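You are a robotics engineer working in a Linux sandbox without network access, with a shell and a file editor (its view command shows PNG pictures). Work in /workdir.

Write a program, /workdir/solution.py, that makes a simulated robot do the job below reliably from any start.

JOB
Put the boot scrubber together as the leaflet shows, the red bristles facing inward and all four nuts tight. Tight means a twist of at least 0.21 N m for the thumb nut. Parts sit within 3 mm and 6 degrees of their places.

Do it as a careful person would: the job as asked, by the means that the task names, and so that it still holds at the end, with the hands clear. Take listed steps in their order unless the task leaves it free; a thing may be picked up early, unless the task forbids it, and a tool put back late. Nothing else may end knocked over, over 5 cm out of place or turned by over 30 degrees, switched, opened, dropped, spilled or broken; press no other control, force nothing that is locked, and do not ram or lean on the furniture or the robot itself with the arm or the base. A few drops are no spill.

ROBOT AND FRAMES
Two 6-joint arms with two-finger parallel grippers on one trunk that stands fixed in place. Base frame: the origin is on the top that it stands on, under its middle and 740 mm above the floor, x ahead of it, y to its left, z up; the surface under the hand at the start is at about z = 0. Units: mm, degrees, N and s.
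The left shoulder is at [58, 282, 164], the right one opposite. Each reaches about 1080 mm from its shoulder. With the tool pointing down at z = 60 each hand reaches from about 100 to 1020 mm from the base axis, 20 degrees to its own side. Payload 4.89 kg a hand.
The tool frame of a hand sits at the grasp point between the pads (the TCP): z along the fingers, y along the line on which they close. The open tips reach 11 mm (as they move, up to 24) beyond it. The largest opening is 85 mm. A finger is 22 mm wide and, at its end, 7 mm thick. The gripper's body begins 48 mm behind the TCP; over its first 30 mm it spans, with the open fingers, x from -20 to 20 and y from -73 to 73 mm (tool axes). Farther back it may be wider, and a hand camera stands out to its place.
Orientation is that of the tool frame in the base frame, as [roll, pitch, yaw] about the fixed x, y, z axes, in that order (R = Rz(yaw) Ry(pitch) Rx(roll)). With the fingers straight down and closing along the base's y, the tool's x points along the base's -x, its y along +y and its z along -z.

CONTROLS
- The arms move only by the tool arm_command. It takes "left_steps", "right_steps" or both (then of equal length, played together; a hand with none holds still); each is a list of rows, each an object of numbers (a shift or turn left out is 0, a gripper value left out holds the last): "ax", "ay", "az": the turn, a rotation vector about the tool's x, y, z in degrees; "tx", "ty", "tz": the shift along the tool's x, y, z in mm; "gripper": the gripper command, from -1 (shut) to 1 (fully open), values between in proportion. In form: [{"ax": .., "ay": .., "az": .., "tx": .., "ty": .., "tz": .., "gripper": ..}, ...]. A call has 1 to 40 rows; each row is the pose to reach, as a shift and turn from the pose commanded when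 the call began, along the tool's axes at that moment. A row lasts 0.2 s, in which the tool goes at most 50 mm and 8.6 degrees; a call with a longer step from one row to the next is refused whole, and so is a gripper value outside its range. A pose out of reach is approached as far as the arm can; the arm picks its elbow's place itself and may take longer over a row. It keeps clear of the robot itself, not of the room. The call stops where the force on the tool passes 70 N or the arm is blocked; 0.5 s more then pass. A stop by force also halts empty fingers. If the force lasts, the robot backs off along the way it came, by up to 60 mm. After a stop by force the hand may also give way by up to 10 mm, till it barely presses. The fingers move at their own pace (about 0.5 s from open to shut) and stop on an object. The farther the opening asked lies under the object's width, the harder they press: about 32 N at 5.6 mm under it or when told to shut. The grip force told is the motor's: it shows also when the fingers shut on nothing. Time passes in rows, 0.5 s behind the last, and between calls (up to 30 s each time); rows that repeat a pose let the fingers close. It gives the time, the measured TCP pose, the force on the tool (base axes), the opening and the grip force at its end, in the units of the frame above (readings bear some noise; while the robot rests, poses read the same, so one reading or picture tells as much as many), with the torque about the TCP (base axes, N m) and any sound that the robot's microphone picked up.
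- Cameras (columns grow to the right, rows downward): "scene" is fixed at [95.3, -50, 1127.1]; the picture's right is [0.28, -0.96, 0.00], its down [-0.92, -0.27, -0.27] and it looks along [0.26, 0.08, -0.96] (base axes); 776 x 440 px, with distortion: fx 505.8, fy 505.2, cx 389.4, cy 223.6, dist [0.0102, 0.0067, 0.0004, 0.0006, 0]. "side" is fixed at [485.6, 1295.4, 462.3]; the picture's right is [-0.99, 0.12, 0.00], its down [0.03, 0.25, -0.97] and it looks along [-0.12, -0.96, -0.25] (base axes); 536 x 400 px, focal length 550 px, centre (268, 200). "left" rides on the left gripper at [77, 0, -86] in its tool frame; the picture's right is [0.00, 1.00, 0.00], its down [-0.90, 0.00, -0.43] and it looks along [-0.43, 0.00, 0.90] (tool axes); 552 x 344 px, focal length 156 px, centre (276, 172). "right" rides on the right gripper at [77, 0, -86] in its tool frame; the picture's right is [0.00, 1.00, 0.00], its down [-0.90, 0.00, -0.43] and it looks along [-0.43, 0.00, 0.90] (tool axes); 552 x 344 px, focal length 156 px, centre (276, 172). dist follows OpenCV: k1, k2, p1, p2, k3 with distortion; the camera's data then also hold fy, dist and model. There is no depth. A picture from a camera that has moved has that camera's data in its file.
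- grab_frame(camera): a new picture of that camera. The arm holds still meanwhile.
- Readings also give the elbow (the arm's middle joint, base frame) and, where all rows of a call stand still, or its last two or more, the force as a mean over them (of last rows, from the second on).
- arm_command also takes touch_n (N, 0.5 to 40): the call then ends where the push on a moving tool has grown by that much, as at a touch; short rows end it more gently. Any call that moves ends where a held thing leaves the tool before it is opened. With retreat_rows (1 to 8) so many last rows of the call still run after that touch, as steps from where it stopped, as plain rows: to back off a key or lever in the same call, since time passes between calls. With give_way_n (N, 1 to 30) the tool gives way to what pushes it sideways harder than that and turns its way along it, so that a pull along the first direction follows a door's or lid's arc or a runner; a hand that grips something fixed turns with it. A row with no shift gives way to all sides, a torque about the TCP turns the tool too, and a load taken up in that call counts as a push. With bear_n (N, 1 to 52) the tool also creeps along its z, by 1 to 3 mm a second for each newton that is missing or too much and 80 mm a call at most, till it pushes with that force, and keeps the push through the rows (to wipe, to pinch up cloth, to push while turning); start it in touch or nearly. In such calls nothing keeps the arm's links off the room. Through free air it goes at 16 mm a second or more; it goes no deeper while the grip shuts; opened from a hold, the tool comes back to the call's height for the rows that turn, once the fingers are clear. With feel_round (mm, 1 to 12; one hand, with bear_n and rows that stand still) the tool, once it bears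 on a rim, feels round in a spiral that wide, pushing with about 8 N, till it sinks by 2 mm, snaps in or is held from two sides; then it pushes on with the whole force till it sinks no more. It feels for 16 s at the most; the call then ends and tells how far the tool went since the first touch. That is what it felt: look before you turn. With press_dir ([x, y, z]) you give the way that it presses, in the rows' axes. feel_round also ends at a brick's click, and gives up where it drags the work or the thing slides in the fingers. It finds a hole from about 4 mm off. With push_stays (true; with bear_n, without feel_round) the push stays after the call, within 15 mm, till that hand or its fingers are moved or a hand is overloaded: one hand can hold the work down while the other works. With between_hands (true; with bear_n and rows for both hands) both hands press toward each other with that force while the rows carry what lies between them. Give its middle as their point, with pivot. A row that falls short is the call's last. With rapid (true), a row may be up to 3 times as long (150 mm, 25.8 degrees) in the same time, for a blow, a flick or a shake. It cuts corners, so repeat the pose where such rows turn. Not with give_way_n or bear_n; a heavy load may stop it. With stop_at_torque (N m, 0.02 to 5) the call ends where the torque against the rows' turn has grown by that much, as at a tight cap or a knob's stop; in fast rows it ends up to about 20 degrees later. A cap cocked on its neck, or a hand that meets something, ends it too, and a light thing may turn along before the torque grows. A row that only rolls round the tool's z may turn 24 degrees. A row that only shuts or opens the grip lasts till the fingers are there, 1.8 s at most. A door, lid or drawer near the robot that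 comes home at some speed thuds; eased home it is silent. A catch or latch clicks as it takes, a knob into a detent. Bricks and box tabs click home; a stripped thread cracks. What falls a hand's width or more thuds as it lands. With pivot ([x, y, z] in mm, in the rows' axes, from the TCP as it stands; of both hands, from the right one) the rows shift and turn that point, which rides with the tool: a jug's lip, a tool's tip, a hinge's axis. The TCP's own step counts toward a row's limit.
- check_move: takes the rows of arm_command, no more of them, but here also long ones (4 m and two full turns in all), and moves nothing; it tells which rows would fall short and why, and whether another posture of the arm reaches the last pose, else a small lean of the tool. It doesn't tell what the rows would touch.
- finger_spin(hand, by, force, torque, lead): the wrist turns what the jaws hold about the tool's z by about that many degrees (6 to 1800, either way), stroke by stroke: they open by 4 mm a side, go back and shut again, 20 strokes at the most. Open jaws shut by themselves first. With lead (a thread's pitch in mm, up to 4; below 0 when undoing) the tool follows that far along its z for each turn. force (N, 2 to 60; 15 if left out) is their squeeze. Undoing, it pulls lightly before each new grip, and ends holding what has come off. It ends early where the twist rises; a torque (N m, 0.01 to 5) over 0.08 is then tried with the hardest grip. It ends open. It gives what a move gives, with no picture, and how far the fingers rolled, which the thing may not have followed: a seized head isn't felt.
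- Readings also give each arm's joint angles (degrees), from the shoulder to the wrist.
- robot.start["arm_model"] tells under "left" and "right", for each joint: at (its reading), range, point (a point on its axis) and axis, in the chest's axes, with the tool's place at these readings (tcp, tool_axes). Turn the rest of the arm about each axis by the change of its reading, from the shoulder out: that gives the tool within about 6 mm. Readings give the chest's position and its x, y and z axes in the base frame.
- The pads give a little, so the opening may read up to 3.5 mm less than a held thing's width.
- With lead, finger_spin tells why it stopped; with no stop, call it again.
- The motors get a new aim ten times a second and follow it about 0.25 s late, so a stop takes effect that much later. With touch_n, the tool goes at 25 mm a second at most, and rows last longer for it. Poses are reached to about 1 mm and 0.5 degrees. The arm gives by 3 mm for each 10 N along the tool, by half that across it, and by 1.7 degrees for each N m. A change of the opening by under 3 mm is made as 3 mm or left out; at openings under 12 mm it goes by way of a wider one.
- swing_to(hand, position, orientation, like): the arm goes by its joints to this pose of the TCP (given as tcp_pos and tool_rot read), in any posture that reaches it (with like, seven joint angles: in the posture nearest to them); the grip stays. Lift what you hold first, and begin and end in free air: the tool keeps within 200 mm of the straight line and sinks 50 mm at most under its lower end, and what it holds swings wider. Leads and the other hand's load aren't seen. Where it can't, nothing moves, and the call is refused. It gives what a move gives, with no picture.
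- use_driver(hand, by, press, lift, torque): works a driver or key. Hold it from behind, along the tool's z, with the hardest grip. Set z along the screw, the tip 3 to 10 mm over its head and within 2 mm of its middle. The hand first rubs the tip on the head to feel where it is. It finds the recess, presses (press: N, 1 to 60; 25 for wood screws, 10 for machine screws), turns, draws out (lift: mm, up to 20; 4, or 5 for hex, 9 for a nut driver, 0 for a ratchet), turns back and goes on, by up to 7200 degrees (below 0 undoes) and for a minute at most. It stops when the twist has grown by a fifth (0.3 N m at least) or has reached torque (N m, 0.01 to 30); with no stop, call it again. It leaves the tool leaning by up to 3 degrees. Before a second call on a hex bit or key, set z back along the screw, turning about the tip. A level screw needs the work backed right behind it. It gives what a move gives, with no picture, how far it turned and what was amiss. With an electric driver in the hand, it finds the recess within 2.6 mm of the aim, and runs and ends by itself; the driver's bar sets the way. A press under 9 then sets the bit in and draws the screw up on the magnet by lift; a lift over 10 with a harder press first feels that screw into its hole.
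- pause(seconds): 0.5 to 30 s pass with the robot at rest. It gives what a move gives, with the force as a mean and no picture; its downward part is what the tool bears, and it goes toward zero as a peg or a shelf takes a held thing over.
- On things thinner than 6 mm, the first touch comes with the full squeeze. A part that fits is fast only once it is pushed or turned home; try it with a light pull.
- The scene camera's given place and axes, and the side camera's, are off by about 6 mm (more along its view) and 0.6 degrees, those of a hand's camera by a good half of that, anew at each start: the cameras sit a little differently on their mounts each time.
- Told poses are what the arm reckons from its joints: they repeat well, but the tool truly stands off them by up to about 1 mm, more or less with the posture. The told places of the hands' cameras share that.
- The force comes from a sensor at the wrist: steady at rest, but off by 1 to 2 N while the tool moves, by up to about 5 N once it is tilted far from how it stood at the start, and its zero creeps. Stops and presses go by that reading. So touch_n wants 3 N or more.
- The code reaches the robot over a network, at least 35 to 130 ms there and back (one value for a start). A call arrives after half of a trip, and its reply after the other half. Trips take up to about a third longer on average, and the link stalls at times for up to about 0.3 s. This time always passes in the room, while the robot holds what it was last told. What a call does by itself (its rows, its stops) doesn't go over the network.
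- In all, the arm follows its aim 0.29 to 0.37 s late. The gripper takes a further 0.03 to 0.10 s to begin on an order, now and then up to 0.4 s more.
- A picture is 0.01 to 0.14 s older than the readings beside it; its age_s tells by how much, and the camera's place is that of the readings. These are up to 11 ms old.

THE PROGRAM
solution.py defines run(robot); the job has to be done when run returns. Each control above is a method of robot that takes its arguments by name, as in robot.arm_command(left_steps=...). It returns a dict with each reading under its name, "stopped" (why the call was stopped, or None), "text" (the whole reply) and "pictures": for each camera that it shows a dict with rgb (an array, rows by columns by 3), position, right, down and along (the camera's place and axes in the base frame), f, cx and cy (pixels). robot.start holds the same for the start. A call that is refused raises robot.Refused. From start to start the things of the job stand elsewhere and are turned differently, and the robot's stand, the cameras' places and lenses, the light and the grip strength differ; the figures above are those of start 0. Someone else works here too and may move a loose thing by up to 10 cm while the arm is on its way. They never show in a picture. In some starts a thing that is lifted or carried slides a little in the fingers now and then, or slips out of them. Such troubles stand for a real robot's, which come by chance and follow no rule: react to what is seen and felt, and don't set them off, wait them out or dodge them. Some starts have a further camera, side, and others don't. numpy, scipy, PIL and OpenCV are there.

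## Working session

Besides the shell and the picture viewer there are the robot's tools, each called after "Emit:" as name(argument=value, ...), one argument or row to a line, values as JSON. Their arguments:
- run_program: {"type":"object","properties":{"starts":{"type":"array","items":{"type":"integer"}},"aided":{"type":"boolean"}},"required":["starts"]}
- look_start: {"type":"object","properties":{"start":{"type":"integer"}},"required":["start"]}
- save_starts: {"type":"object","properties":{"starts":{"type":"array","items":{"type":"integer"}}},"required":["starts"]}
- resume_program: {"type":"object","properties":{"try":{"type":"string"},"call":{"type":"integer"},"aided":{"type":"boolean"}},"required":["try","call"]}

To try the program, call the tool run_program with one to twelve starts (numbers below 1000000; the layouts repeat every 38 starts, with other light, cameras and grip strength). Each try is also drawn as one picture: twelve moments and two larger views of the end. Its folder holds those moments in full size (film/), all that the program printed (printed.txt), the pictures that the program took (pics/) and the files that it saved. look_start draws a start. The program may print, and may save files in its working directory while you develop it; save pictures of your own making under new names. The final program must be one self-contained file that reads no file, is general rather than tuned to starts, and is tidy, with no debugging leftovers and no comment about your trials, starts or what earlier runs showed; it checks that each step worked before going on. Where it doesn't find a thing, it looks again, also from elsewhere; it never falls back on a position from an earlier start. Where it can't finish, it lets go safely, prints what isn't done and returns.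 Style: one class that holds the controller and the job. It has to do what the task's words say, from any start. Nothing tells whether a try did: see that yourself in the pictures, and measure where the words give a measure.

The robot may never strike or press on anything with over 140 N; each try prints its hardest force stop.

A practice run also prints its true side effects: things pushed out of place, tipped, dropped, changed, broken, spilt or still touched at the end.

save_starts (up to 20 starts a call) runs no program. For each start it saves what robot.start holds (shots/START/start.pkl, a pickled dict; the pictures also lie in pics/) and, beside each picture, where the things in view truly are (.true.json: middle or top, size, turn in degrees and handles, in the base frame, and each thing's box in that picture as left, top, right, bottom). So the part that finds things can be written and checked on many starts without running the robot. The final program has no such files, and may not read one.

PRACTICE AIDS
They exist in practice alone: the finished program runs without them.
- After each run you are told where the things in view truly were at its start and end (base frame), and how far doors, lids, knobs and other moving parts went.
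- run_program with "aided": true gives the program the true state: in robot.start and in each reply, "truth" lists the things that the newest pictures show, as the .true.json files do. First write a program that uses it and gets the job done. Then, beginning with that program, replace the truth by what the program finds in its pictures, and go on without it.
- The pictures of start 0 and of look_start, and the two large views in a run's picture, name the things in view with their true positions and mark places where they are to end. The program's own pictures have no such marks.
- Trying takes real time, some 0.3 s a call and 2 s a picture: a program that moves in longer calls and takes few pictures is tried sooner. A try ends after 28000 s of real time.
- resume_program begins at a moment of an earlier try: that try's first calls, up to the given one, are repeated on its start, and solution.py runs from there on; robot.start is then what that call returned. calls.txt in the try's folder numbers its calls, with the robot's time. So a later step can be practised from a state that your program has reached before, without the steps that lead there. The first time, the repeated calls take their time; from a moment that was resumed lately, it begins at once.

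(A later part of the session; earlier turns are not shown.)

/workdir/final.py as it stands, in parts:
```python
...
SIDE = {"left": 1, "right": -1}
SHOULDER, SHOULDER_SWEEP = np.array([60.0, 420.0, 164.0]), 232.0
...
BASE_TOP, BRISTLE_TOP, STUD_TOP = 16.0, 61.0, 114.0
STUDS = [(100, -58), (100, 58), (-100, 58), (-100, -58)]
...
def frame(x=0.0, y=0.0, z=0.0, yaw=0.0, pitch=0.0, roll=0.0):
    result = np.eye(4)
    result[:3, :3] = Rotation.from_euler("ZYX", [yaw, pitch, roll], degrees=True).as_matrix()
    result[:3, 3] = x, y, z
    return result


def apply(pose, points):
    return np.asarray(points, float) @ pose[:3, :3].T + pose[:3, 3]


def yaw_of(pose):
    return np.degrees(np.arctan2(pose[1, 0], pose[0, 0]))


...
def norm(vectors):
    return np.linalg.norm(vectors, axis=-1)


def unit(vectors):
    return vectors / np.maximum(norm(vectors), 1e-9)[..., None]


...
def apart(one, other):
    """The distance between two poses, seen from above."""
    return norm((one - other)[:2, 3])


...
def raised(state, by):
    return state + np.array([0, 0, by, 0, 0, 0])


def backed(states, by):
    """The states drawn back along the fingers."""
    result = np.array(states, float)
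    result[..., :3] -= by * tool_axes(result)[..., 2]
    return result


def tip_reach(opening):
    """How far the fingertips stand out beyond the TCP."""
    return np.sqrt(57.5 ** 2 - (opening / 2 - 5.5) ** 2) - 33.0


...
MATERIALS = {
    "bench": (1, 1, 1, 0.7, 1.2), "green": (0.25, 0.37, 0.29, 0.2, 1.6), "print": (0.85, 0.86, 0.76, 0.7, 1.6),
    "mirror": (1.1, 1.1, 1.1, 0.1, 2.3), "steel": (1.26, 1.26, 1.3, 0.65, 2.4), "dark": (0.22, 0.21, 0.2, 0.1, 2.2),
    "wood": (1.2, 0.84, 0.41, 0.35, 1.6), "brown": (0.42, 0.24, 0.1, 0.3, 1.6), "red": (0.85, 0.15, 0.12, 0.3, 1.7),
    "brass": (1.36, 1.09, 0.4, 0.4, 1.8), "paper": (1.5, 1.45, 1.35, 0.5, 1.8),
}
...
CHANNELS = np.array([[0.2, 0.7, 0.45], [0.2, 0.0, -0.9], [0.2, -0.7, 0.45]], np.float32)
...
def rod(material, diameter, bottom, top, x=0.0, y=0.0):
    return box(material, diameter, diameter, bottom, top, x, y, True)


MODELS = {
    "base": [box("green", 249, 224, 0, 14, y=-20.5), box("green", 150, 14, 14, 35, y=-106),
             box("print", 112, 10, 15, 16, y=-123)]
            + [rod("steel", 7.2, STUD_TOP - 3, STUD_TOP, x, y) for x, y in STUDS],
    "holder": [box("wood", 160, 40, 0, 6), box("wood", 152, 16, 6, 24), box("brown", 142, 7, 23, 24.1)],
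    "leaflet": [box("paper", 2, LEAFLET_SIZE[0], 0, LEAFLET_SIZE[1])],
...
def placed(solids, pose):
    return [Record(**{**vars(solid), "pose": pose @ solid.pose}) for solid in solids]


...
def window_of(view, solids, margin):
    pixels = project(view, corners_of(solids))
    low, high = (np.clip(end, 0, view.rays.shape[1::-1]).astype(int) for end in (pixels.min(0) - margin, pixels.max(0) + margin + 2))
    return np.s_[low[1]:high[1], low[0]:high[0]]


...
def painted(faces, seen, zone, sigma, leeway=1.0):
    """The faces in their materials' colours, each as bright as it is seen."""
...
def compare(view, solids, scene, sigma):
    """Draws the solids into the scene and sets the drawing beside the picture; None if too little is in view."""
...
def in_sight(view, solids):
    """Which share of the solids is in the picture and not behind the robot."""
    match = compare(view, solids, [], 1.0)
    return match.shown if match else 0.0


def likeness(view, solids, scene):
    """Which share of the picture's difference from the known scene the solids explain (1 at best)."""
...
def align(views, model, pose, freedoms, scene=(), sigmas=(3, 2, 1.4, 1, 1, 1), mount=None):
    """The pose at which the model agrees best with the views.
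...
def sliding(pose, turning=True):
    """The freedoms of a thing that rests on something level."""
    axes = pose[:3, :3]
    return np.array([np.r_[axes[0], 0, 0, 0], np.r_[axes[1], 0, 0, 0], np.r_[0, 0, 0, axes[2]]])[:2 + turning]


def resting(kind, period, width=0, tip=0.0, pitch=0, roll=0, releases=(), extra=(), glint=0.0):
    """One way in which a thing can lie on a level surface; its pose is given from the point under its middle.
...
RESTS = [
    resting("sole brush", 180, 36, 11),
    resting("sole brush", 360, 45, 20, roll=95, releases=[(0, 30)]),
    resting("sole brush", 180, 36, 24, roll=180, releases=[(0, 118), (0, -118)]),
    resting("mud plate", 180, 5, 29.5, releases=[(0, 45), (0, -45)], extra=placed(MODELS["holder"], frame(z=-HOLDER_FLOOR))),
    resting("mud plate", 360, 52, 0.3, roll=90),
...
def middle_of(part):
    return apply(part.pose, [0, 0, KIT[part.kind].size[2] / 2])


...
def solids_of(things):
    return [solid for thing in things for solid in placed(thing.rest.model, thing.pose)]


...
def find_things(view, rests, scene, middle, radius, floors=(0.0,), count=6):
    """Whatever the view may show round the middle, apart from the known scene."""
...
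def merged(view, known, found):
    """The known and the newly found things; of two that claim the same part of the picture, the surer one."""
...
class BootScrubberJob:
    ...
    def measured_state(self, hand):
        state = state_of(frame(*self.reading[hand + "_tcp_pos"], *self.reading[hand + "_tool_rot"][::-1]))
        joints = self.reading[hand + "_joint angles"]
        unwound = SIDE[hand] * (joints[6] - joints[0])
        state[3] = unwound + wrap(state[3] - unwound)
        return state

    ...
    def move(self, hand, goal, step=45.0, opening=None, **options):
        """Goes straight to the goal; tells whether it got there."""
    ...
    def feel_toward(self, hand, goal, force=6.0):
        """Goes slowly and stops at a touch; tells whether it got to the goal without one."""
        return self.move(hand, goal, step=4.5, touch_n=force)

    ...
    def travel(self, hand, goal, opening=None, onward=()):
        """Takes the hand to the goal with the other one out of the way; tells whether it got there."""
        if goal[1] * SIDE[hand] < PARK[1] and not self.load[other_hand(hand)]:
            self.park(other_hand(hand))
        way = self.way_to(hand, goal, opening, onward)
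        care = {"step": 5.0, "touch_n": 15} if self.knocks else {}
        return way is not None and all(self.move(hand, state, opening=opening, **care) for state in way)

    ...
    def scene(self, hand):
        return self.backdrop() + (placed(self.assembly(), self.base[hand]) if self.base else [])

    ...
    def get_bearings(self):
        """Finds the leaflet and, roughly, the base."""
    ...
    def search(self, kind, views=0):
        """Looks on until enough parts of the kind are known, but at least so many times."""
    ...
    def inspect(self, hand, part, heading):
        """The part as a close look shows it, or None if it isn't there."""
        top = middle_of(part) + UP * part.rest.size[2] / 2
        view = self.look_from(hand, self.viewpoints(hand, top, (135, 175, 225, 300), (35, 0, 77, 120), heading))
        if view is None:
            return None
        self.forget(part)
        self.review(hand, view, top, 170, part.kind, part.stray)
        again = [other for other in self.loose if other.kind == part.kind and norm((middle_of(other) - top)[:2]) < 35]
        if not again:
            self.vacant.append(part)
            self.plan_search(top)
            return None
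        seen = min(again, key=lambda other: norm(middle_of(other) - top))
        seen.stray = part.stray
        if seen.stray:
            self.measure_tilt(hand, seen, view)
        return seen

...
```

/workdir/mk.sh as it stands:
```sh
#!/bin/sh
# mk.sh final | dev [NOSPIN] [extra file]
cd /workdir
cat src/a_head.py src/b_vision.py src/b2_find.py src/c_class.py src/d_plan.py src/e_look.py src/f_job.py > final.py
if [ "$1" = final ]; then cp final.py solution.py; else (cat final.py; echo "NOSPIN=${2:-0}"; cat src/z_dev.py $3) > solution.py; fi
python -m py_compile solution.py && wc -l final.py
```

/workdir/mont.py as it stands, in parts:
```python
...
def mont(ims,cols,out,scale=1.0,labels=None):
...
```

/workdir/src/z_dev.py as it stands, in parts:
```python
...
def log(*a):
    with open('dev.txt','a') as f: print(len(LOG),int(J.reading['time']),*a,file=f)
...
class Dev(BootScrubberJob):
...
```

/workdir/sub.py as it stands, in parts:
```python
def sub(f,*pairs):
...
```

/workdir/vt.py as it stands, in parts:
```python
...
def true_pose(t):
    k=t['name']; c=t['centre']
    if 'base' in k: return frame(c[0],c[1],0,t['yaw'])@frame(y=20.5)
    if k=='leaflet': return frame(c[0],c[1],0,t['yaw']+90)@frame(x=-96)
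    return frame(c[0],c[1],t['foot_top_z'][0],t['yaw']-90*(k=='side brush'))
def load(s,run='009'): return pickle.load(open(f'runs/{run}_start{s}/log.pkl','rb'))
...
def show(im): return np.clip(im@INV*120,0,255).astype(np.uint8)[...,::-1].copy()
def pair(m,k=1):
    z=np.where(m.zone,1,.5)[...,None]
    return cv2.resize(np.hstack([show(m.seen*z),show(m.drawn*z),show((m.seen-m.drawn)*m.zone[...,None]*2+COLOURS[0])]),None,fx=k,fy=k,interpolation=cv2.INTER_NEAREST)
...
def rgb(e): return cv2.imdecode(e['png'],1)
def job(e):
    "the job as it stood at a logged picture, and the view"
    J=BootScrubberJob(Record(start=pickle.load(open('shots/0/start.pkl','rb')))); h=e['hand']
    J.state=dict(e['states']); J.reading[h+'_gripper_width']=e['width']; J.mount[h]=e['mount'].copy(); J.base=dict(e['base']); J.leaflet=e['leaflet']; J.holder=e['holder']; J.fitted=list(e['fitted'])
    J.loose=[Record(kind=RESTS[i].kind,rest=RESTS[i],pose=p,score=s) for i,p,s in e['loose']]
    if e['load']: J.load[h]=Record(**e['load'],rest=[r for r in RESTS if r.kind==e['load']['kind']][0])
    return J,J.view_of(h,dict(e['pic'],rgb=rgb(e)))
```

```bash
cd /workdir && cat vt.py; cat mont.py; cat sub.py; head -12 runs/013_start48/calls.txt | cut -c1-260; head -3 runs/013_start48/dev.txt | cut -c1-400
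```

```text
import os
os.environ['OPENBLAS_NUM_THREADS']='1'
exec(open('src/a_head.py').read()+open('src/b_vision.py').read()+open('src/b2_find.py').read())
import pickle,time,sys
from mont import mont
cv2.setNumThreads(1)
np.set_printoptions(suppress=True,linewidth=200,precision=2)
def true_pose(t):
    k=t['name']; c=t['centre']
    if 'base' in k: return frame(c[0],c[1],0,t['yaw'])@frame(y=20.5)
    if k=='leaflet': return frame(c[0],c[1],0,t['yaw']+90)@frame(x=-96)
    return frame(c[0],c[1],t['foot_top_z'][0],t['yaw']-90*(k=='side brush'))
def load(s,run='009'): return pickle.load(open(f'runs/{run}_start{s}/log.pkl','rb'))
def first(L,name):
    return next((true_pose(t) for e in L for t in e['truth'] if name in t['name']),None)
def mk(e,mount,scene=(),body=[]): return make_view(e['pic'],mount,tool_frame(e['state']),e['width'],arm_solids(e['hand'],e['state'])+arm_solids(*[(h,mirrored(PARK,h)) for h in SIDE if h!=e['hand']][0]),scene)
INV=np.linalg.inv(CHANNELS)
def show(im): return np.clip(im@INV*120,0,255).astype(np.uint8)[...,::-1].copy()
def pair(m,k=1):
    z=np.where(m.zone,1,.5)[...,None]
    return cv2.resize(np.hstack([show(m.seen*z),show(m.drawn*z),show((m.seen-m.drawn)*m.zone[...,None]*2+COLOURS[0])]),None,fx=k,fy=k,interpolation=cv2.INTER_NEAREST)
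def startviews(s):
    st=pickle.load(open(f'shots/{s}/start.pkl','rb'))
    S={h:np.r_[st[h+'_tcp_pos'],0,0,0] for h in SIDE}; body=sum([arm_solids(h,S[h]) for h in SIDE],[])
    return [make_view(st['pictures'][c],np.zeros(6),tool_frame(S[h]),85,body,[]) for c,h in (('left','left'),('right','right'),('scene','left'))]
exec(''.join(open(f'src/{f}.py').read() for f in('c_class','d_plan','e_look','f_job')))
def rgb(e): return cv2.imdecode(e['png'],1)
def job(e):
    "the job as it stood at a logged picture, and the view"
    J=BootScrubberJob(Record(start=pickle.load(open('shots/0/start.pkl','rb')))); h=e['hand']
    J.state=dict(e['states']); J.reading[h+'_gripper_width']=e['width']; J.mount[h]=e['mount'].copy(); J.base=dict(e['base']); J.leaflet=e['leaflet']; J.holder=e['holder']; J.fitted=list(e['fitted'])
    J.loose=[Record(kind=RESTS[i].kind,rest=RESTS[i],pose=p,score=s) for i,p,s in e['loose']]
    if e['load']: J.load[h]=Record(**e['load'],rest=[r for r in RESTS if r.kind==e['load']['kind']][0])
    return J,J.view_of(h,dict(e['pic'],rgb=rgb(e)))
import sys,cv2,numpy as np
def mont(ims,cols,out,scale=1.0,labels=None):
    ims=[cv2.imread(i) if isinstance(i,str) else i for i in ims]
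    ims=[cv2.resize(i,None,fx=scale,fy=scale,interpolation=cv2.INTER_AREA if scale<1 else cv2.INTER_CUBIC) for i in ims]
    h=max(i.shape[0] for i in ims);w=max(i.shape[1] for i in ims)
    rows=(len(ims)+cols-1)//cols
    M=np.zeros((rows*h,cols*w,3),np.uint8)
    for k,i in enumerate(ims):
        if i.ndim==2: i=np.dstack([i]*3)
        M[k//cols*h:k//cols*h+i.shape[0],k%cols*w:k%cols*w+i.shape[1]]=i
        if labels: cv2.putText(M,str(labels[k]),(k%cols*w+3,k//cols*h+15),0,0.5,(0,255,255),1)
    cv2.imwrite(out,M)
if __name__=='__main__':
    mont(sys.argv[4:],int(sys.argv[2]),sys.argv[1],float(sys.argv[3]),[a[-28:] for a in sys.argv[4:]])
def sub(f,*pairs):
    f=f'/workdir/src/{f}.py'; s=open(f).read()
    for a,b in zip(pairs[::2],pairs[1::2]):
        if isinstance(a,tuple):
            i=s.index(a[0]); j=s.index(a[1],i) if a[1] else len(s); s=s[:i]+b+s[j:]
        else:
            assert s.count(a)==1,(s.count(a),a); s=s.replace(a,b)
    open(f,'w').write(s)
1 6.4 s check_move
2 9.4 s arm_command
3 12.9 s arm_command
4 13.0 s check_move
5 16.0 s arm_command
6 17.0 s arm_command
7 21.3 s arm_command
8 22.6 s arm_command
9 24.0 s arm_command
10 24.2 s check_move
11 26.8 s arm_command
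12 34.5 s arm_command
0 0 get_bearings -> None [216.  152.    0.  -99.2][550. 123.   0.  -1.]
0 22 TEXT arm_command stopped in row 4 (left hand): the force on the tool passed its limit at 183 N (the readings are from after the stop); the commanded pose is now the measured one
0 22 SHORT [-16.8  24.4   0.1   0.1  -0.    0.2] [231. 124.  40.   0.   0.  -0.]
```

```bash
cd /workdir && cat > t13.py <<'E'
from vt import *
L=load(40,'013'); M=load(47,'013')
for i in (65,66): print(L[i]['tag'],L[i]['state'].round(),[ (t['centre']) for t in L[i]['truth'] if 'sleeve' in t['name']])
mont([rgb(L[65])[...,::-1],rgb(L[64])[...,::-1],rgb(M[37])[...,::-1],rgb(M[39])[...,::-1]],2,'v/a.png',1.0)
for i in (37,38,39,40):
    e=M[i]; print(e['tag'],e['state'].round(1),[(t['name'][:4],t['centre'],t['yaw'],t['tilt'],t['foot_top_z']) for t in e['truth'] if t['name'] in('mud plate','boot scrubber base')])
print(M[39]['base']['left']@frame(0,-106,16), M[39]['load'])
E
python t13.py; sed -n 4,8p runs/013_start48/dev.txt | cut -c1-400
```

```text
inspect [222. 295. 137. -45.  -0.  -0.] [[489.0, 287.0, 39.0], [355.0, 98.0, 39.0], [472.0, 88.0, 39.0], [167.0, 352.0, 23.0]]
search [200. 318. 314. -45.   0.   0.] [[489.0, 287.0, 39.0], [355.0, 98.0, 39.0], [472.0, 88.0, 39.0], [167.0, 352.0, 23.0]]
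pick [391.2 234.3  54.4  90.3  -0.    0.1] [('boot', [230.0, 1.0, 57.0], 13.0, 0, [0.0, 114.0]), ('mud ', [391.0, 235.0, 32.0], -90.0, 0, [6.0, 58.0])]
follow_load [248.8 -82.  105.5  13.2   0.2   0. ] [('boot', [230.0, 1.0, 57.0], 13.0, 0, [0.0, 114.0]), ('mud ', [249.0, -82.0, 62.0], -167.0, 0, [36.0, 88.0])]
follow_load [248.1 -81.6  85.2  13.1   0.4  -0.7] [('boot', [230.0, 1.0, 57.0], 13.0, 0, [0.0, 114.0]), ('mud ', [249.0, -82.0, 42.0], -167.0, 1, [16.0, 68.0])]
follow_load [249.7 -82.3 106.8  13.3  -0.3   0.2] [('boot', [230.0, 1.0, 57.0], 13.0, 0, [0.0, 114.0]), ('mud ', [250.0, -82.0, 64.0], -167.0, 1, [37.0, 91.0])]
[[  0.97  -0.23   0.   249.94]
 [  0.23   0.97   0.   -82.09]
 [  0.     0.     1.    16.  ]
 [  0.     0.     0.     1.  ]] {'kind': 'mud plate', 'held': array([[-1.  , -0.  ,  0.  , -0.41],
       [-0.  ,  1.  ,  0.  ,  0.  ],
       [ 0.  ,  0.  , -1.  , 48.5 ],
       [ 0.  ,  0.  ,  0.  ,  1.  ]])}
0 24 drag left [211.  152.8  16. ] [ 20.5 -28.6   0. ] 25 -> None 
0 36 TEXT arm_command the left upper arm leant on something, up to 45 N | hardest press of base, trunk or arm so far: 44 N | stopped in row 6 (left hand): the arm was blocked; the commanded pose is now the measured one
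0 43 TEXT arm_command the left upper arm leant on something, up to 12 N | hardest press of base, trunk or arm so far: 44 N
0 49 TEXT arm_command hardest press of base, trunk or arm so far: 44 N
0 50 TEXT pause hardest press of base, trunk or arm so far: 44 N
```

View /workdir/v/a.png

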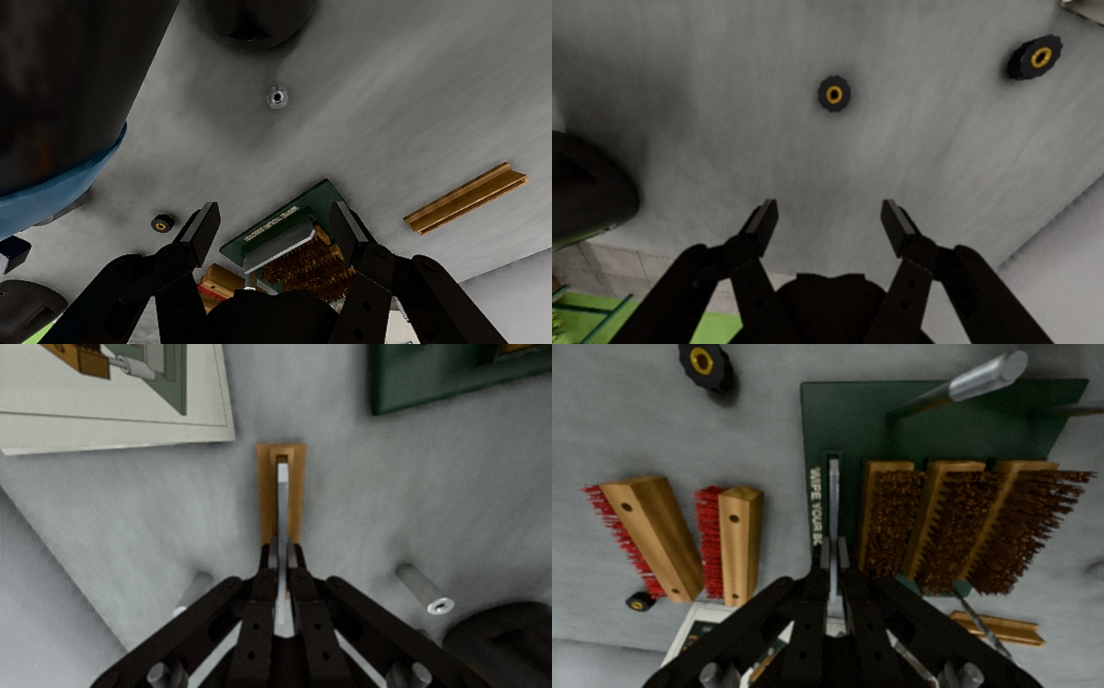

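```bash
cd /workdir && cat > t13.py <<'E'
from vt import *
L=load(40,'013')
ims=[];lab=[]
for i,ri,p in [(65,5,(167,352,0)),(66,5,(167,352,0)),(70,6,(396,50,-5)),(73,5,(556,48,0)),(68,6,(415,51,-5))]:
    J,v=job(L[i]); h=L[i]['hand']; r=RESTS[ri]; pose=frame(p[0],p[1],0,p[2])@r.pose; sc=J.scene(h)
    pose=align([v],r.model,pose,sliding(pose,r.period>1),sc,(2,1.4,1,1,1)); s=likeness(v,placed(r.model,pose),sc)
    f=find_things(v,[r],sc,pose[:3,3],100,count=3)
    print(i,pose[:3,3],s,[(x.pose[:2,3].round(),round(x.score,2)) for x in f])
    m=compare(v,placed(r.model,pose),sc,1.0)
    if m: ims.append(pair(m,4)); lab.append(i)
c=rgb(L[65])[60:130,240:320,::-1]; ims.append(cv2.resize(c,None,fx=3,fy=3)); lab.append('raw')
mont(ims,2,'v/a.png',1.0,lab)
E
python t13.py; grep -n "spa" runs/013_start40/dev.txt | grep review | cut -c1-220 | head -30
```

```text
65 [168.26 351.42   0.1 ] 0.22749846003431484 []
66 [166.6  351.76   0.1 ] 0.4644738292342139 [(array([167., 352.]), np.float64(0.49)), (array([143., 394.]), np.float64(0.41))]
70 [370.11  52.05  11.  ] 0.4479835008594224 [(array([373.,  52.]), np.float64(0.59))]
73 [560.99  47.44   0.1 ] 0.5427425484328208 []
68 [389.14  53.21  11.  ] 0.4032051938449026 [(array([392.,  53.]), np.float64(0.57))]
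8:20 120 review 340 3.6s + <mud3 [490 452  32] 90 0.94> <sol0 [134 576  22] 152 0.90> <sol0 [375 378  22] 8 0.90> <sol0 [277 437  22] 91 0.85> <spa5 [560 540  23] 0 0.87> <spa5 [357 565  23] 0 0.88> <spa5 [353 516  23] 0
22:26 183 review 170 5.4s + <sol0 [275 435  22] 90 0.75> <spa5 [167 351  23] 0 0.72> -
26:29 216 review 170 4.4s + <sol0 [370 425  23] 30 0.80> - <spa5 [357 565  23] 0 0.89>
39:35 263 review 170 3.2s + <sol0 [133 574  22] 152 0.73> <spa5 [299 570  23] 0 0.66> <spa5 [297 532  23] 0 0.64> -
46:38 303 review 170 1.9s + <sol0 [ 394 -353   22] 60 0.79> <spa5 [ 381 -263   23] 0 0.69> -
71:50 422 review 170 1.3s + <spa5 [357 565  23] 0 0.88> <spa5 [354 517  23] 0 0.84> - <spa5 [299 570  23] 0 0.66> <spa5 [297 532  23] 0 0.64>
81:55 459 review 170 2.9s + <spa5 [357 565  23] 0 0.92> -
91:60 498 review 170 3.4s + <spa5 [559 541  23] 0 0.88> -
105:67 565 review 240 3.6s + <spa5 [492  67  44] 0 0.49> -
108:69 586 review 240 5.5s + <spa6 [415  51  11] -5 0.57> <spa5 [472  88  44] 0 0.60> -
111:71 606 review 170 6.1s + <spa6 [396  50  11] -5 0.59> -
115:73 635 review 170 5.2s + <spa5 [556  48  23] 0 0.74> -
117:74 648 review 170 2.5s + <spa6 [425  49  11] -5 0.61> -
119:75 655 review 170 3.0s + <spa6 [316 163  11] 101 0.63> -
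125:79 699 review 240 6.2s + <spa5 [354  75  23] 0 0.50> -
134:87 781 review 240 4.4s + <spa6 [ 36 -27  11] 76 0.60> -
137:89 795 review 240 3.1s + <spa5 [-37 -24  23] 0 0.50> -
```

View /workdir/v/a.png

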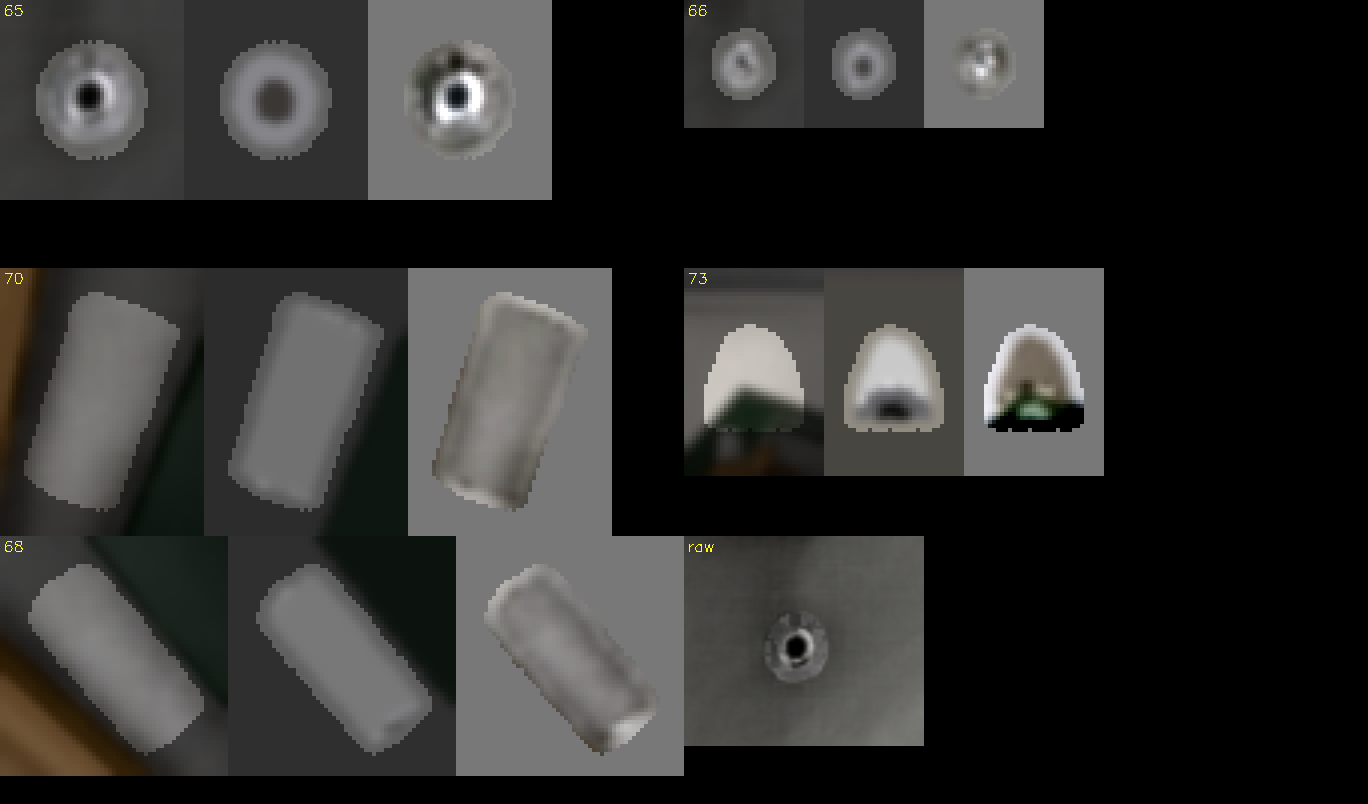

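```bash
cd /workdir && ls runs | tr '\n' ' ' | cut -c1-100; cat > t14.py <<'E'
from vt import *
import glob
# collect close views of loose sleeves
D=[]
for f in sorted(glob.glob('runs/01[03]_*/log.pkl')):
    L=pickle.load(open(f,'rb'))
    for i,e in enumerate(L):
        if e['tag'] in('inspect','search','measure_tilt') and e['truth']:
            e['id']=f.split('/')[1][1:].replace('_start','.')+f'.{i}'; D.append(e)
pickle.dump(D,open('/tmp/D.pkl','wb')); print(len(D))
E
python t14.py; cat > t15.py <<'E'
from vt import *
D=pickle.load(open('/tmp/D.pkl','rb'))
MATERIALS['steel2']=(1.26,1.26,1.3,0.5,2.4)
COLOURS = np.array([values[:3] for values in MATERIALS.values()], np.float32) @ CHANNELS
GAINS = np.array([values[3:] for values in MATERIALS.values()])
V=[MODELS['spacer sleeve'],
 [rod("mirror", 22, 0.5, 45.5), rod("steel", 21.8, 0, 46), rod("mirror", 10, -0.1, 46.1), rod("dark", 6.5, -0.2, 46.2)],
 [rod("mirror", 22, 0.5, 45.5), rod("steel", 21.8, 0, 46), rod("dark", 8, -0.2, 46.2)],
 [rod("mirror", 22, 0.5, 45.5), rod("steel", 21.8, 0, 46), rod("mirror", 11, -0.1, 46.1), rod("dark", 7, -0.2, 46.2)],
 ]
R=[];ims=[];lab=[]
for e in D:
    eye=np.array(e['pic']['position']); T=[t for t in e['truth'] if 'sleeve' in t['name'] and t['centre'][2]==23 and norm(t['centre']-eye)<260]
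    if not T: continue
    J,v=job(e); sc=J.scene(e['hand'])
    for t in T:
        p0=true_pose(t)
        if in_sight(v,placed(V[0],p0))<0.85: continue
        row=[norm((p0[:3,3]-eye)[:2]),eye[2]-46]
        for m in V:
            p=align([v],m,p0,sliding(p0,False),sc,(2,1.4,1,1,1)); row+=[likeness(v,placed(m,p),sc),apart(p,p0)]
        R.append(row)
        if row[4]<0.55:
            w=window_of(v,placed(m,p0),8); ims.append(cv2.resize(rgb(e)[w][...,::-1],(110,110))); lab.append(f'{row[0]:.0f} {row[4]:.2f}')
R=np.array(R); print(len(R))
for a,b in ((0,20),(20,50),(50,90),(90,130),(130,250)):
    r=R[(R[:,0]>=a)&(R[:,0]<b)]
    if len(r): print(a,b,len(r),*[np.percentile(r[:,2+2*k],[0,10,50]) for k in range(len(V))],np.percentile(r[:,3::2],90,axis=0))
mont(ims[:24],8,'v/a.png',1,lab)
E
python t15.py
```

```text
003_start0 004_start0 005_start0 006_start18 006_start34 006_start8 006_start9 007_start1 007_start2
305
131
0 20 2 [0.21 0.25 0.41] [0.58 0.6  0.66] [0.47 0.5  0.62] [0.62 0.63 0.68] [1.32 1.06 1.04 1.07]
20 50 55 [0.63 0.76 0.88] [0.67 0.77 0.89] [0.68 0.74 0.83] [0.67 0.77 0.89] [1.1  1.08 1.01 1.1 ]
50 90 13 [0.85 0.88 0.9 ] [0.86 0.88 0.9 ] [0.77 0.79 0.86] [0.86 0.89 0.91] [1.37 1.32 1.31 1.28]
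90 130 23 [0.77 0.82 0.85] [0.78 0.83 0.86] [0.78 0.79 0.83] [0.8  0.83 0.86] [1.89 1.82 1.68 1.77]
130 250 38 [0.29 0.54 0.81] [0.3  0.56 0.82] [0.29 0.54 0.81] [0.3  0.56 0.82] [2.32 2.11 2.06 2.18]
```

View /workdir/v/a.png

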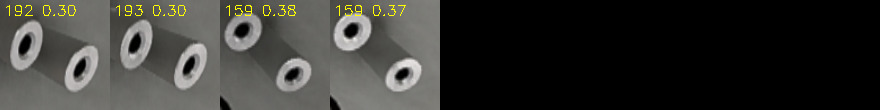

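```bash
cd /workdir && python - <<'E'
from sub import sub
sub('b_vision','''rod("steel", 21.8, 0, 46), rod("dark", 10, -0.1, 46.1)],''','''rod("steel", 21.8, 0, 46), rod("mirror", 11, -0.1, 46.1),
                      rod("dark", 7, -0.2, 46.2)],''')
E
cat > t13.py <<'E'
from vt import *
L=load(47,'013'); ims=[];lab=[]
for i in (44,45,46,51):
    e=L[i]; J,v=job(e); h=e['hand']; r=RESTS[4]; sc=J.scene(h); o=[]
    for yaw in (166,-14):
        p0=frame(492,495,0,yaw)@r.pose; pose=align([v],r.model,p0,sliding(p0),sc,(4,3,3,2,1.4,1,1)); o+=[apart(pose,p0),likeness(v,placed(r.model,pose),sc)]
    print(i,e['tag'],np.array(o),in_sight(v,placed(r.model,pose)))
    w=window_of(v,placed(r.model,p0),25); ims.append(cv2.resize(np.hstack([rgb(e)[w][...,::-1],show(v.image[w])]),None,fx=1.5,fy=1.5)); lab.append(i)
mont(ims,2,'v/a.png',1.0,lab)
E
python t13.py
```

```text
44 search [0.62 0.47 2.64 0.46] 1.0
45 search [0.53 0.53 3.27 0.48] 1.0
46 inspect [0.64 0.37 1.15 0.35] 1.0
51 inspect [0.41 0.36 0.58 0.35] 1.0
```

View /workdir/v/a.png

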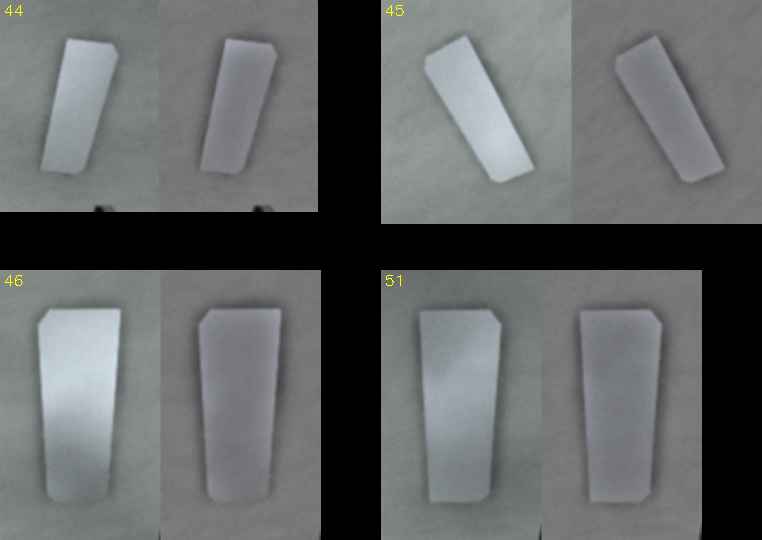

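```bash
cd /workdir && python - <<'E'
from sub import sub
sub('b_vision','''    "mud plate": [box("mirror", 140, 5, 0, 44), box("mirror", 128, 5, 44, 51), box("steel", 124, 5, 51, 52)],
''','''    "mud plate": [box("mirror", 140, 5, 0, 44), box("mirror", 124, 5, 44, 51), box("steel", 124, 4.9, 51, 52)]
                 + [box("mirror", 11.2, 5, 38.4, 49.6, x, pitch=45) for x in (-62, 62)],
''',
'''def box(material, length, width, bottom, top, x=0.0, y=0.0, is_round=False):
    return Record(material=list(MATERIALS).index(material), pose=frame(x, y, (bottom + top) / 2),''',
'''def box(material, length, width, bottom, top, x=0.0, y=0.0, is_round=False, pitch=0.0):
    return Record(material=list(MATERIALS).index(material), pose=frame(x, y, (bottom + top) / 2, pitch=pitch),''')
sub('b2_find','''    resting("mud plate", 360, 52, 0.3, roll=90),
''','''    resting("mud plate", 360, 52, 0.3, roll=90, glint=0.2,
            extra=[box("steel", 126, 0.2, 7, 45, y=2.5), box("bench", 150, 0.2, -5, 57, y=-2.4)]),
''')
E
cat > t13.py <<'E'
from vt import *
L=load(47,'013'); ims=[];lab=[]
for i in range(44,len(L)):
    e=L[i]; J,v=job(e); h=e['hand']; r=RESTS[4]; sc=J.scene(h); o=[]
    for yaw in (166,-14):
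        p0=frame(492,495,0,yaw)@r.pose; pose=align([v],r.model,p0,sliding(p0),sc,(4,3,3,2,1.4,1,1)); o+=[apart(pose,p0),likeness(v,placed(r.model,pose),sc)]
    f=find_things(v,[r],sc,v.told[:3,3],240,count=4); s=in_sight(v,placed(r.model,pose))
    if s>.8 or f: print(i,e['tag'],np.array(o),round(s,1),[(middle_of(x)[:2].round(),round(yaw_of(x.pose)),round(float(x.score),2)) for x in f])
    if i in(46,51): ims.append(pair(compare(v,placed(r.model,pose),sc,1),2))
mont(ims,2,'v/a.png',1.0)
E
python t13.py | sed 's/array//g'
```

```text
44 search [0.93 0.69 1.12 0.67] 1.0 [(([492., 496.]), 167, 0.87), (([493., 496.]), -14, 0.84)]
45 search [0.52 0.72 1.36 0.69] 1.0 [(([492., 496.]), -14, 0.87), (([492., 495.]), 166, 0.89)]
46 inspect [0.73 0.66 0.36 0.61] 1.0 []
47 search [0.69 0.71 0.27 0.67] 1.0 [(([492., 496.]), 166, 0.89), (([492., 495.]), -14, 0.84)]
48 search [0.77 0.69 0.68 0.66] 1.0 [(([493., 495.]), 166, 0.86), (([493., 495.]), -14, 0.82)]
49 search [0.91 0.71 0.59 0.67] 1.0 [(([493., 495.]), -14, 0.84), (([492., 496.]), 166, 0.88)]
50 search [0.18 0.79 1.45 0.78] 0.8 [(([493., 496.]), -14, 0.97), (([492., 495.]), 166, 0.99)]
51 inspect [0.84 0.64 0.63 0.6 ] 1.0 [(([698., 456.]), 89, 0.94), (([698., 456.]), -91, 0.95), (([493., 495.]), 166, 0.81), (([493., 495.]), -14, 0.75)]
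52 search [0.92 0.7  0.64 0.67] 1.0 [(([492., 495.]), -14, 0.83), (([492., 496.]), 166, 0.87)]
53 search [0.94 0.71 0.61 0.68] 1.0 [(([493., 496.]), 166, 0.89), (([493., 495.]), -14, 0.85)]
54 search [1.28 0.72 1.36 0.72] 1.0 [(([491., 496.]), -14, 0.9), (([492., 496.]), 166, 0.9)]
55 search [0.43 0.74 0.7  0.7 ] 1.0 [(([492., 495.]), 166, 0.93), (([492., 495.]), -14, 0.87)]
56 search [1.05 0.6  2.31 0.59] 0.9 [(([492., 496.]), 167, 0.74), (([494., 497.]), -13, 0.74)]
59 search [3.08 0.72 1.59 0.46] 1.0 []
62 search [9.54 0.48 2.7  0.48] 1.0 [(([ 567., -270.]), -85, 0.41), (([751., -21.]), 86, 0.67), (([754., -27.]), -94, 0.68)]
```

```bash
cd /workdir && python - <<'E'
from sub import sub
sub('b2_find','''[box("steel", 126, 0.2, 7, 45, y=2.5), box("bench", 150''','''[box("bench", 126, 0.2, 7, 45, y=2.5), box("shade", 150''')
sub('b_vision','''"paper": (1.5, 1.45, 1.35, 0.5, 1.8),''','''"paper": (1.5, 1.45, 1.35, 0.5, 1.8), "shade": (0.9, 0.9, 0.9, 0.6, 1.1),''')
E
python t13.py | sed 's/array//g' | sed -n '1p;3p;8p;12,30p' | cut -c1-200
cat > /tmp/x.py <<'E'

def run(robot):
    global J
    J=Dev(robot); J.get_bearings(); hand='left'; base=J.base[hand]
    away = min(apply(base, [(x, y, 0) for x, y in STUDS]) - SHOULDER * [1, SIDE[hand], 0], key=norm)
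    d=np.r_[unit(away),0,0,0]; p=apply(base,[0,0,BASE_TOP])
    s=backed([*p,0,0,0],tip_reach(0)); J.travel(hand,raised(s,70),0.0); J.feel_toward(hand,raised(s,-15),4.0)
    print(J.state[hand][2]-s[2]); J.move(hand,raised(J.state[hand],3))
    for i in range(14):
        ok=J.move(hand,J.state[hand]+4*d,step=1.0)
        print(ok,J.measured_state(hand)[:3].round(1),J.reading['left_force'])
        if not ok: print(J.reading['stopped']); break
    J.move(hand,raised(J.measured_state(hand),70),step=10.)
E
./mk.sh dev 1 /tmp/x.py
```

```text
44 search [1.09 0.58 1.3  0.56] 1.0 [(([493., 496.]), 167, 0.73), (([493., 496.]), -14, 0.7)]
46 inspect [0.52 0.56 0.42 0.51] 1.0 [(([492., 495.]), 166, 0.7), (([492., 495.]), -14, 0.63)]
51 inspect [1.06 0.52 0.67 0.47] 1.0 [(([493., 496.]), 166, 0.65), (([493., 495.]), -14, 0.59)]
55 search [0.71 0.69 0.87 0.66] 1.0 [(([492., 494.]), 166, 0.86), (([492., 496.]), -14, 0.83), (([527., 444.]), 81, 0.4)]
56 search [1.02 0.45 2.86 0.45] 0.9 [(([492., 496.]), 167, 0.56), (([494., 497.]), -13, 0.56)]
59 search [2.66 0.63 1.58 0.44] 1.0 []
62 search [10.6   0.45  2.91  0.41] 1.0 [(([549.,  42.]), -86, 0.44), (([552.,  -8.]), 94, 0.51), (([552.,  -8.]), -86, 0.52), (([554., -35.]), 93, 0.45), (([554., -35.]), -87, 0.47)]
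65 search [0. 0. 0. 0.] 0.0 [(([ 597., -319.]), 170, 0.57), (([305., -67.]), -171, 0.42), (([307., -74.]), 10, 0.55)]
1326 final.py
```

Emit:
run_program(
  starts=[48],
)

```text
start 48: the program ran to its end; ended at 30 s after 13 calls; force stops 0; side effects: none; picture: runs/014_start48/film.png
truly, at the start (base frame, mm): boot scrubber base middle [190.0, 154.0, 57.0], turned -96.0 degrees; sole brush middle [155.0, 578.0, 23.0], turned -55.0 degrees; sole brush middle [357.0, 592.0, 23.0], turned 131.0 degrees; sole brush middle [286.0, 426.0, 23.0], turned 94.0 degrees; mud plate middle [456.0, 435.0, 32.0], turned -67.0 degrees; side brush middle [416.0, 25.0, 18.0], turned -86.0 degrees; side brush middle [438.0, -65.0, 18.0], turned 99.0 degrees; spacer sleeve middle [493.0, 615.0, 23.0], turned 126.0 degrees; spacer sleeve middle [363.0, 495.0, 23.0], turned -153.0 degrees; spacer sleeve middle [537.0, 470.0, 23.0], turned 21.0 degrees; spacer sleeve middle [421.0, 296.0, 23.0], turned 5.0 degrees; thumb nut middle [110.0, -78.0, 10.0], turned -124.0 degrees; thumb nut middle [313.0, -50.0, 10.0], turned 124.0 degrees; thumb nut middle [253.0, -52.0, 10.0], turned 5.0 degrees; thumb nut middle [367.0, -203.0, 10.0], turned 160.0 degrees; leaflet middle [647.0, 121.0, 133.0], turned -91.0 degrees
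truly, at the end (base frame, mm): boot scrubber base middle [194.0, 153.0, 57.0], turned -96.0 degrees; sole brush middle [155.0, 578.0, 23.0], turned -55.0 degrees; sole brush middle [357.0, 592.0, 23.0], turned 131.0 degrees; sole brush middle [286.0, 426.0, 23.0], turned 94.0 degrees; mud plate middle [456.0, 435.0, 32.0], turned -67.0 degrees; side brush middle [416.0, 25.0, 18.0], turned -86.0 degrees; side brush middle [438.0, -65.0, 18.0], turned 99.0 degrees; spacer sleeve middle [493.0, 615.0, 23.0], turned 126.0 degrees; spacer sleeve middle [363.0, 495.0, 23.0], turned -153.0 degrees; spacer sleeve middle [537.0, 470.0, 23.0], turned 21.0 degrees; spacer sleeve middle [421.0, 296.0, 23.0], turned 5.0 degrees; thumb nut middle [110.0, -78.0, 10.0], turned -124.0 degrees; thumb nut middle [313.0, -50.0, 10.0], turned 124.0 degrees; thumb nut middle [253.0, -52.0, 10.0], turned 5.0 degrees; thumb nut middle [367.0, -203.0, 10.0], turned 160.0 degrees; slotted holder middle [456.0, 435.0, 12.0], turned -67.0 degrees
-0.1363520850167319
True [217.2 148.4  43. ] [-2.1, 1.4, 0.6]
True [217.4 147.4  42.5] [-10.1, 7.0, 3.8]
True [217.4 145.3  42.3] [-18.4, 12.7, 6.0]
False [218.5 142.4  42.4] [-22.4, 12.9, 6.5]
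None
```

```bash
cd /workdir && cat > st.py <<'E'
import re,glob,sys,collections,numpy as np
S=collections.defaultdict(list)
for f in glob.glob(f'runs/{sys.argv[1]}_*/dev.txt'):
    L=open(f).read().split('\n')
    kind=''
    for a,b in zip(L,L[1:]):
        m=re.search(r' (?:inspect) \w+ <(\w{3})',a)
        if m: kind=m[1]
        m=re.search(r' (shows|SHOWS|base_stayed|BASE_STAYED) .* d ([\d.]+) like ([-\d.]+)',a)
        if m:
            k='base' if 'ase' in m[1].lower() else 'post' if 'insert' in b.lower() else 'pre'
            S[k,kind].append((float(m[2]),float(m[3])))
        m=re.search(r' lower_in .*proud ([-\d.]+)',a)
        if m: S['proud',kind].append((float(m[1]),float(m[1])))
for k,v in sorted(S.items()):
    v=np.array(v); print(*k,len(v),'d',np.sort(v[:,0])[-3:],'like',np.sort(v[:,1])[:4],np.median(v[:,1]).round(2))
E
python st.py '01[03]'; grep -h "finger_spin" runs/013_start38/dev.txt | head -4 | cut -c1-330
```

```text
base mud 14 d [0.7 0.8 0.8] like [0.65 0.65 0.66 0.68] 0.7
base sid 17 d [2.2 3.5 5.4] like [0.58 0.66 0.72 0.74] 0.79
base sol 40 d [2.  2.2 2.5] like [0.32 0.34 0.39 0.39] 0.55
base spa 43 d [1.8 1.9 2.8] like [0.59 0.65 0.65 0.65] 0.75
base thu 28 d [2.3 2.5 2.6] like [0.56 0.65 0.68 0.68] 0.87
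post mud 11 d [0.8 0.9 1. ] like [0.83 0.87 0.88 0.89] 0.9
post sid 17 d [1.8 1.8 2.4] like [0.87 0.91 0.91 0.91] 0.93
post sol 37 d [1.9 2.3 2.6] like [0.78 0.79 0.8  0.81] 0.85
post spa 43 d [1.5 1.6 1.7] like [0.64 0.68 0.69 0.7 ] 0.8
post thu 28 d [1.5 1.6 1.6] like [0.75 0.77 0.78 0.78] 0.84
pre mud 12 d [0.7 1.  1. ] like [0.87 0.88 0.9  0.91] 0.91
pre sid 40 d [4.5 5.3 5.4] like [-4.32  0.12  0.76  0.92] 0.94
pre sol 50 d [1.5 1.8 2.5] like [0.74 0.74 0.75 0.77] 0.85
pre spa 51 d [1.3 1.6 1.7] like [0.59 0.59 0.66 0.75] 0.89
pre thu 39 d [0.9 1.1 2.4] like [0.15 0.77 0.8  0.85] 0.9
proud mud 11 d [ 4.5  6.8 11.1] like [-0.5 -0.3 -0.  -0. ] 0.3
proud sid 17 d [0.2 0.2 0.3] like [-2.9 -0.6 -0.5 -0.4] 0.0
proud sol 37 d [0.3 0.8 2. ] like [-2.3 -1.6 -1.3 -1.3] -0.1
proud spa 43 d [0.4 0.4 1.3] like [-2.7 -0.7 -0.6 -0.5] 0.0
proud thu 28 d [0.5 0.5 0.8] like [-1.5 -0.4 -0.4 -0.3] -0.1
75 667 TEXT finger_spin fingers rolled: 1080.0 | strokes: 7
75 739 TEXT finger_spin fingers rolled: 1080.0 | strokes: 7
75 757 TEXT finger_spin fingers rolled: 12.0 | strokes: 2 | stopped: the twist at the wrist rose to the torque asked for
80 862 TEXT finger_spin fingers rolled: 1070.0 | strokes: 7
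```

```bash
cd /workdir && cat > t16.py <<'E'
from vt import *
D=pickle.load(open('/tmp/D.pkl','rb'))[int(sys.argv[1])::2]
R=[]
for e in D:
    J,v=job(e); h=e['hand']; sc=J.scene(h); mid=v.told[:3,3]*[1,1,0]
    rests=[r for i,r in enumerate(RESTS) if r.upright or i in(4,6,11)]
    f=merged(v,[],[p for p in find_things(v,rests,sc,mid,170 if e['tag']=='inspect' else 240,count=3) if p.score>.45 and p.pose[0,3]<J.leaflet[0,3]+180])
    for p in f:
        d=min([norm(t['centre']-middle_of(p)) for t in e['truth'] if t['name']==p.kind]+[999])
        m=compare(v,solids_of([p]),sc,1.0); wo=painted(m.scene_faces,m.seen,m.zone,1.0,leeway=5)
        w=window_of(v,solids_of([p]),10)
        R.append(dict(id=e['id'],r=[i for i,r in enumerate(RESTS) if r is p.rest][0],s=p.score,d=d,far=norm(middle_of(p)-v.told[:3,3]),rest=((m.seen-m.drawn)[m.zone]**2).mean(),whole=((m.seen-wo)[m.zone]**2).mean(),shown=m.shown,p=middle_of(p),paper=(m.scene_faces[m.zone]//3==10).mean(),im=cv2.resize(rgb(e)[w][...,::-1],(90,90))))
pickle.dump(R,open(f'/tmp/R{sys.argv[1]}.pkl','wb'))
E
(python t16.py 0 & python t16.py 1; wait) 2>&1 | tail -5
cat > t17.py <<'E'
from vt import *
R=sum([pickle.load(open(f'/tmp/R{i}.pkl','rb')) for i in (0,1)],[])
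for r in range(12):
    T=[x for x in R if x['r']==r and x['d']<15]; F=[x for x in R if x['r']==r and x['d']>=15 and x['s']>(.55 if x['far']<230 else .48)]
    if T or F: print(r,len(T),len(F),'whole T',T and np.percentile([1e4*x['whole'] for x in T],[0,5,50]).round(),'F',F and np.percentile([1e4*x['whole'] for x in F],[25,50,75]).round(),'paper',sum(x['paper']>.2 for x in F),'cut',sum(x['shown']<.8 for x in F))
F=sorted([x for x in R if x['d']>=15 and x['paper']<.2],key=lambda x:-x['s'])[:39]
mont([x['im'] for x in F],13,'v/a.png',1,[f"{x['r']} {x['s']:.2f}" for x in F])
E
python t17.py
```

```text
Still running in the background as job /tmp/bash_jobs.1000/c5ce86326f55 (pid 5394).
```

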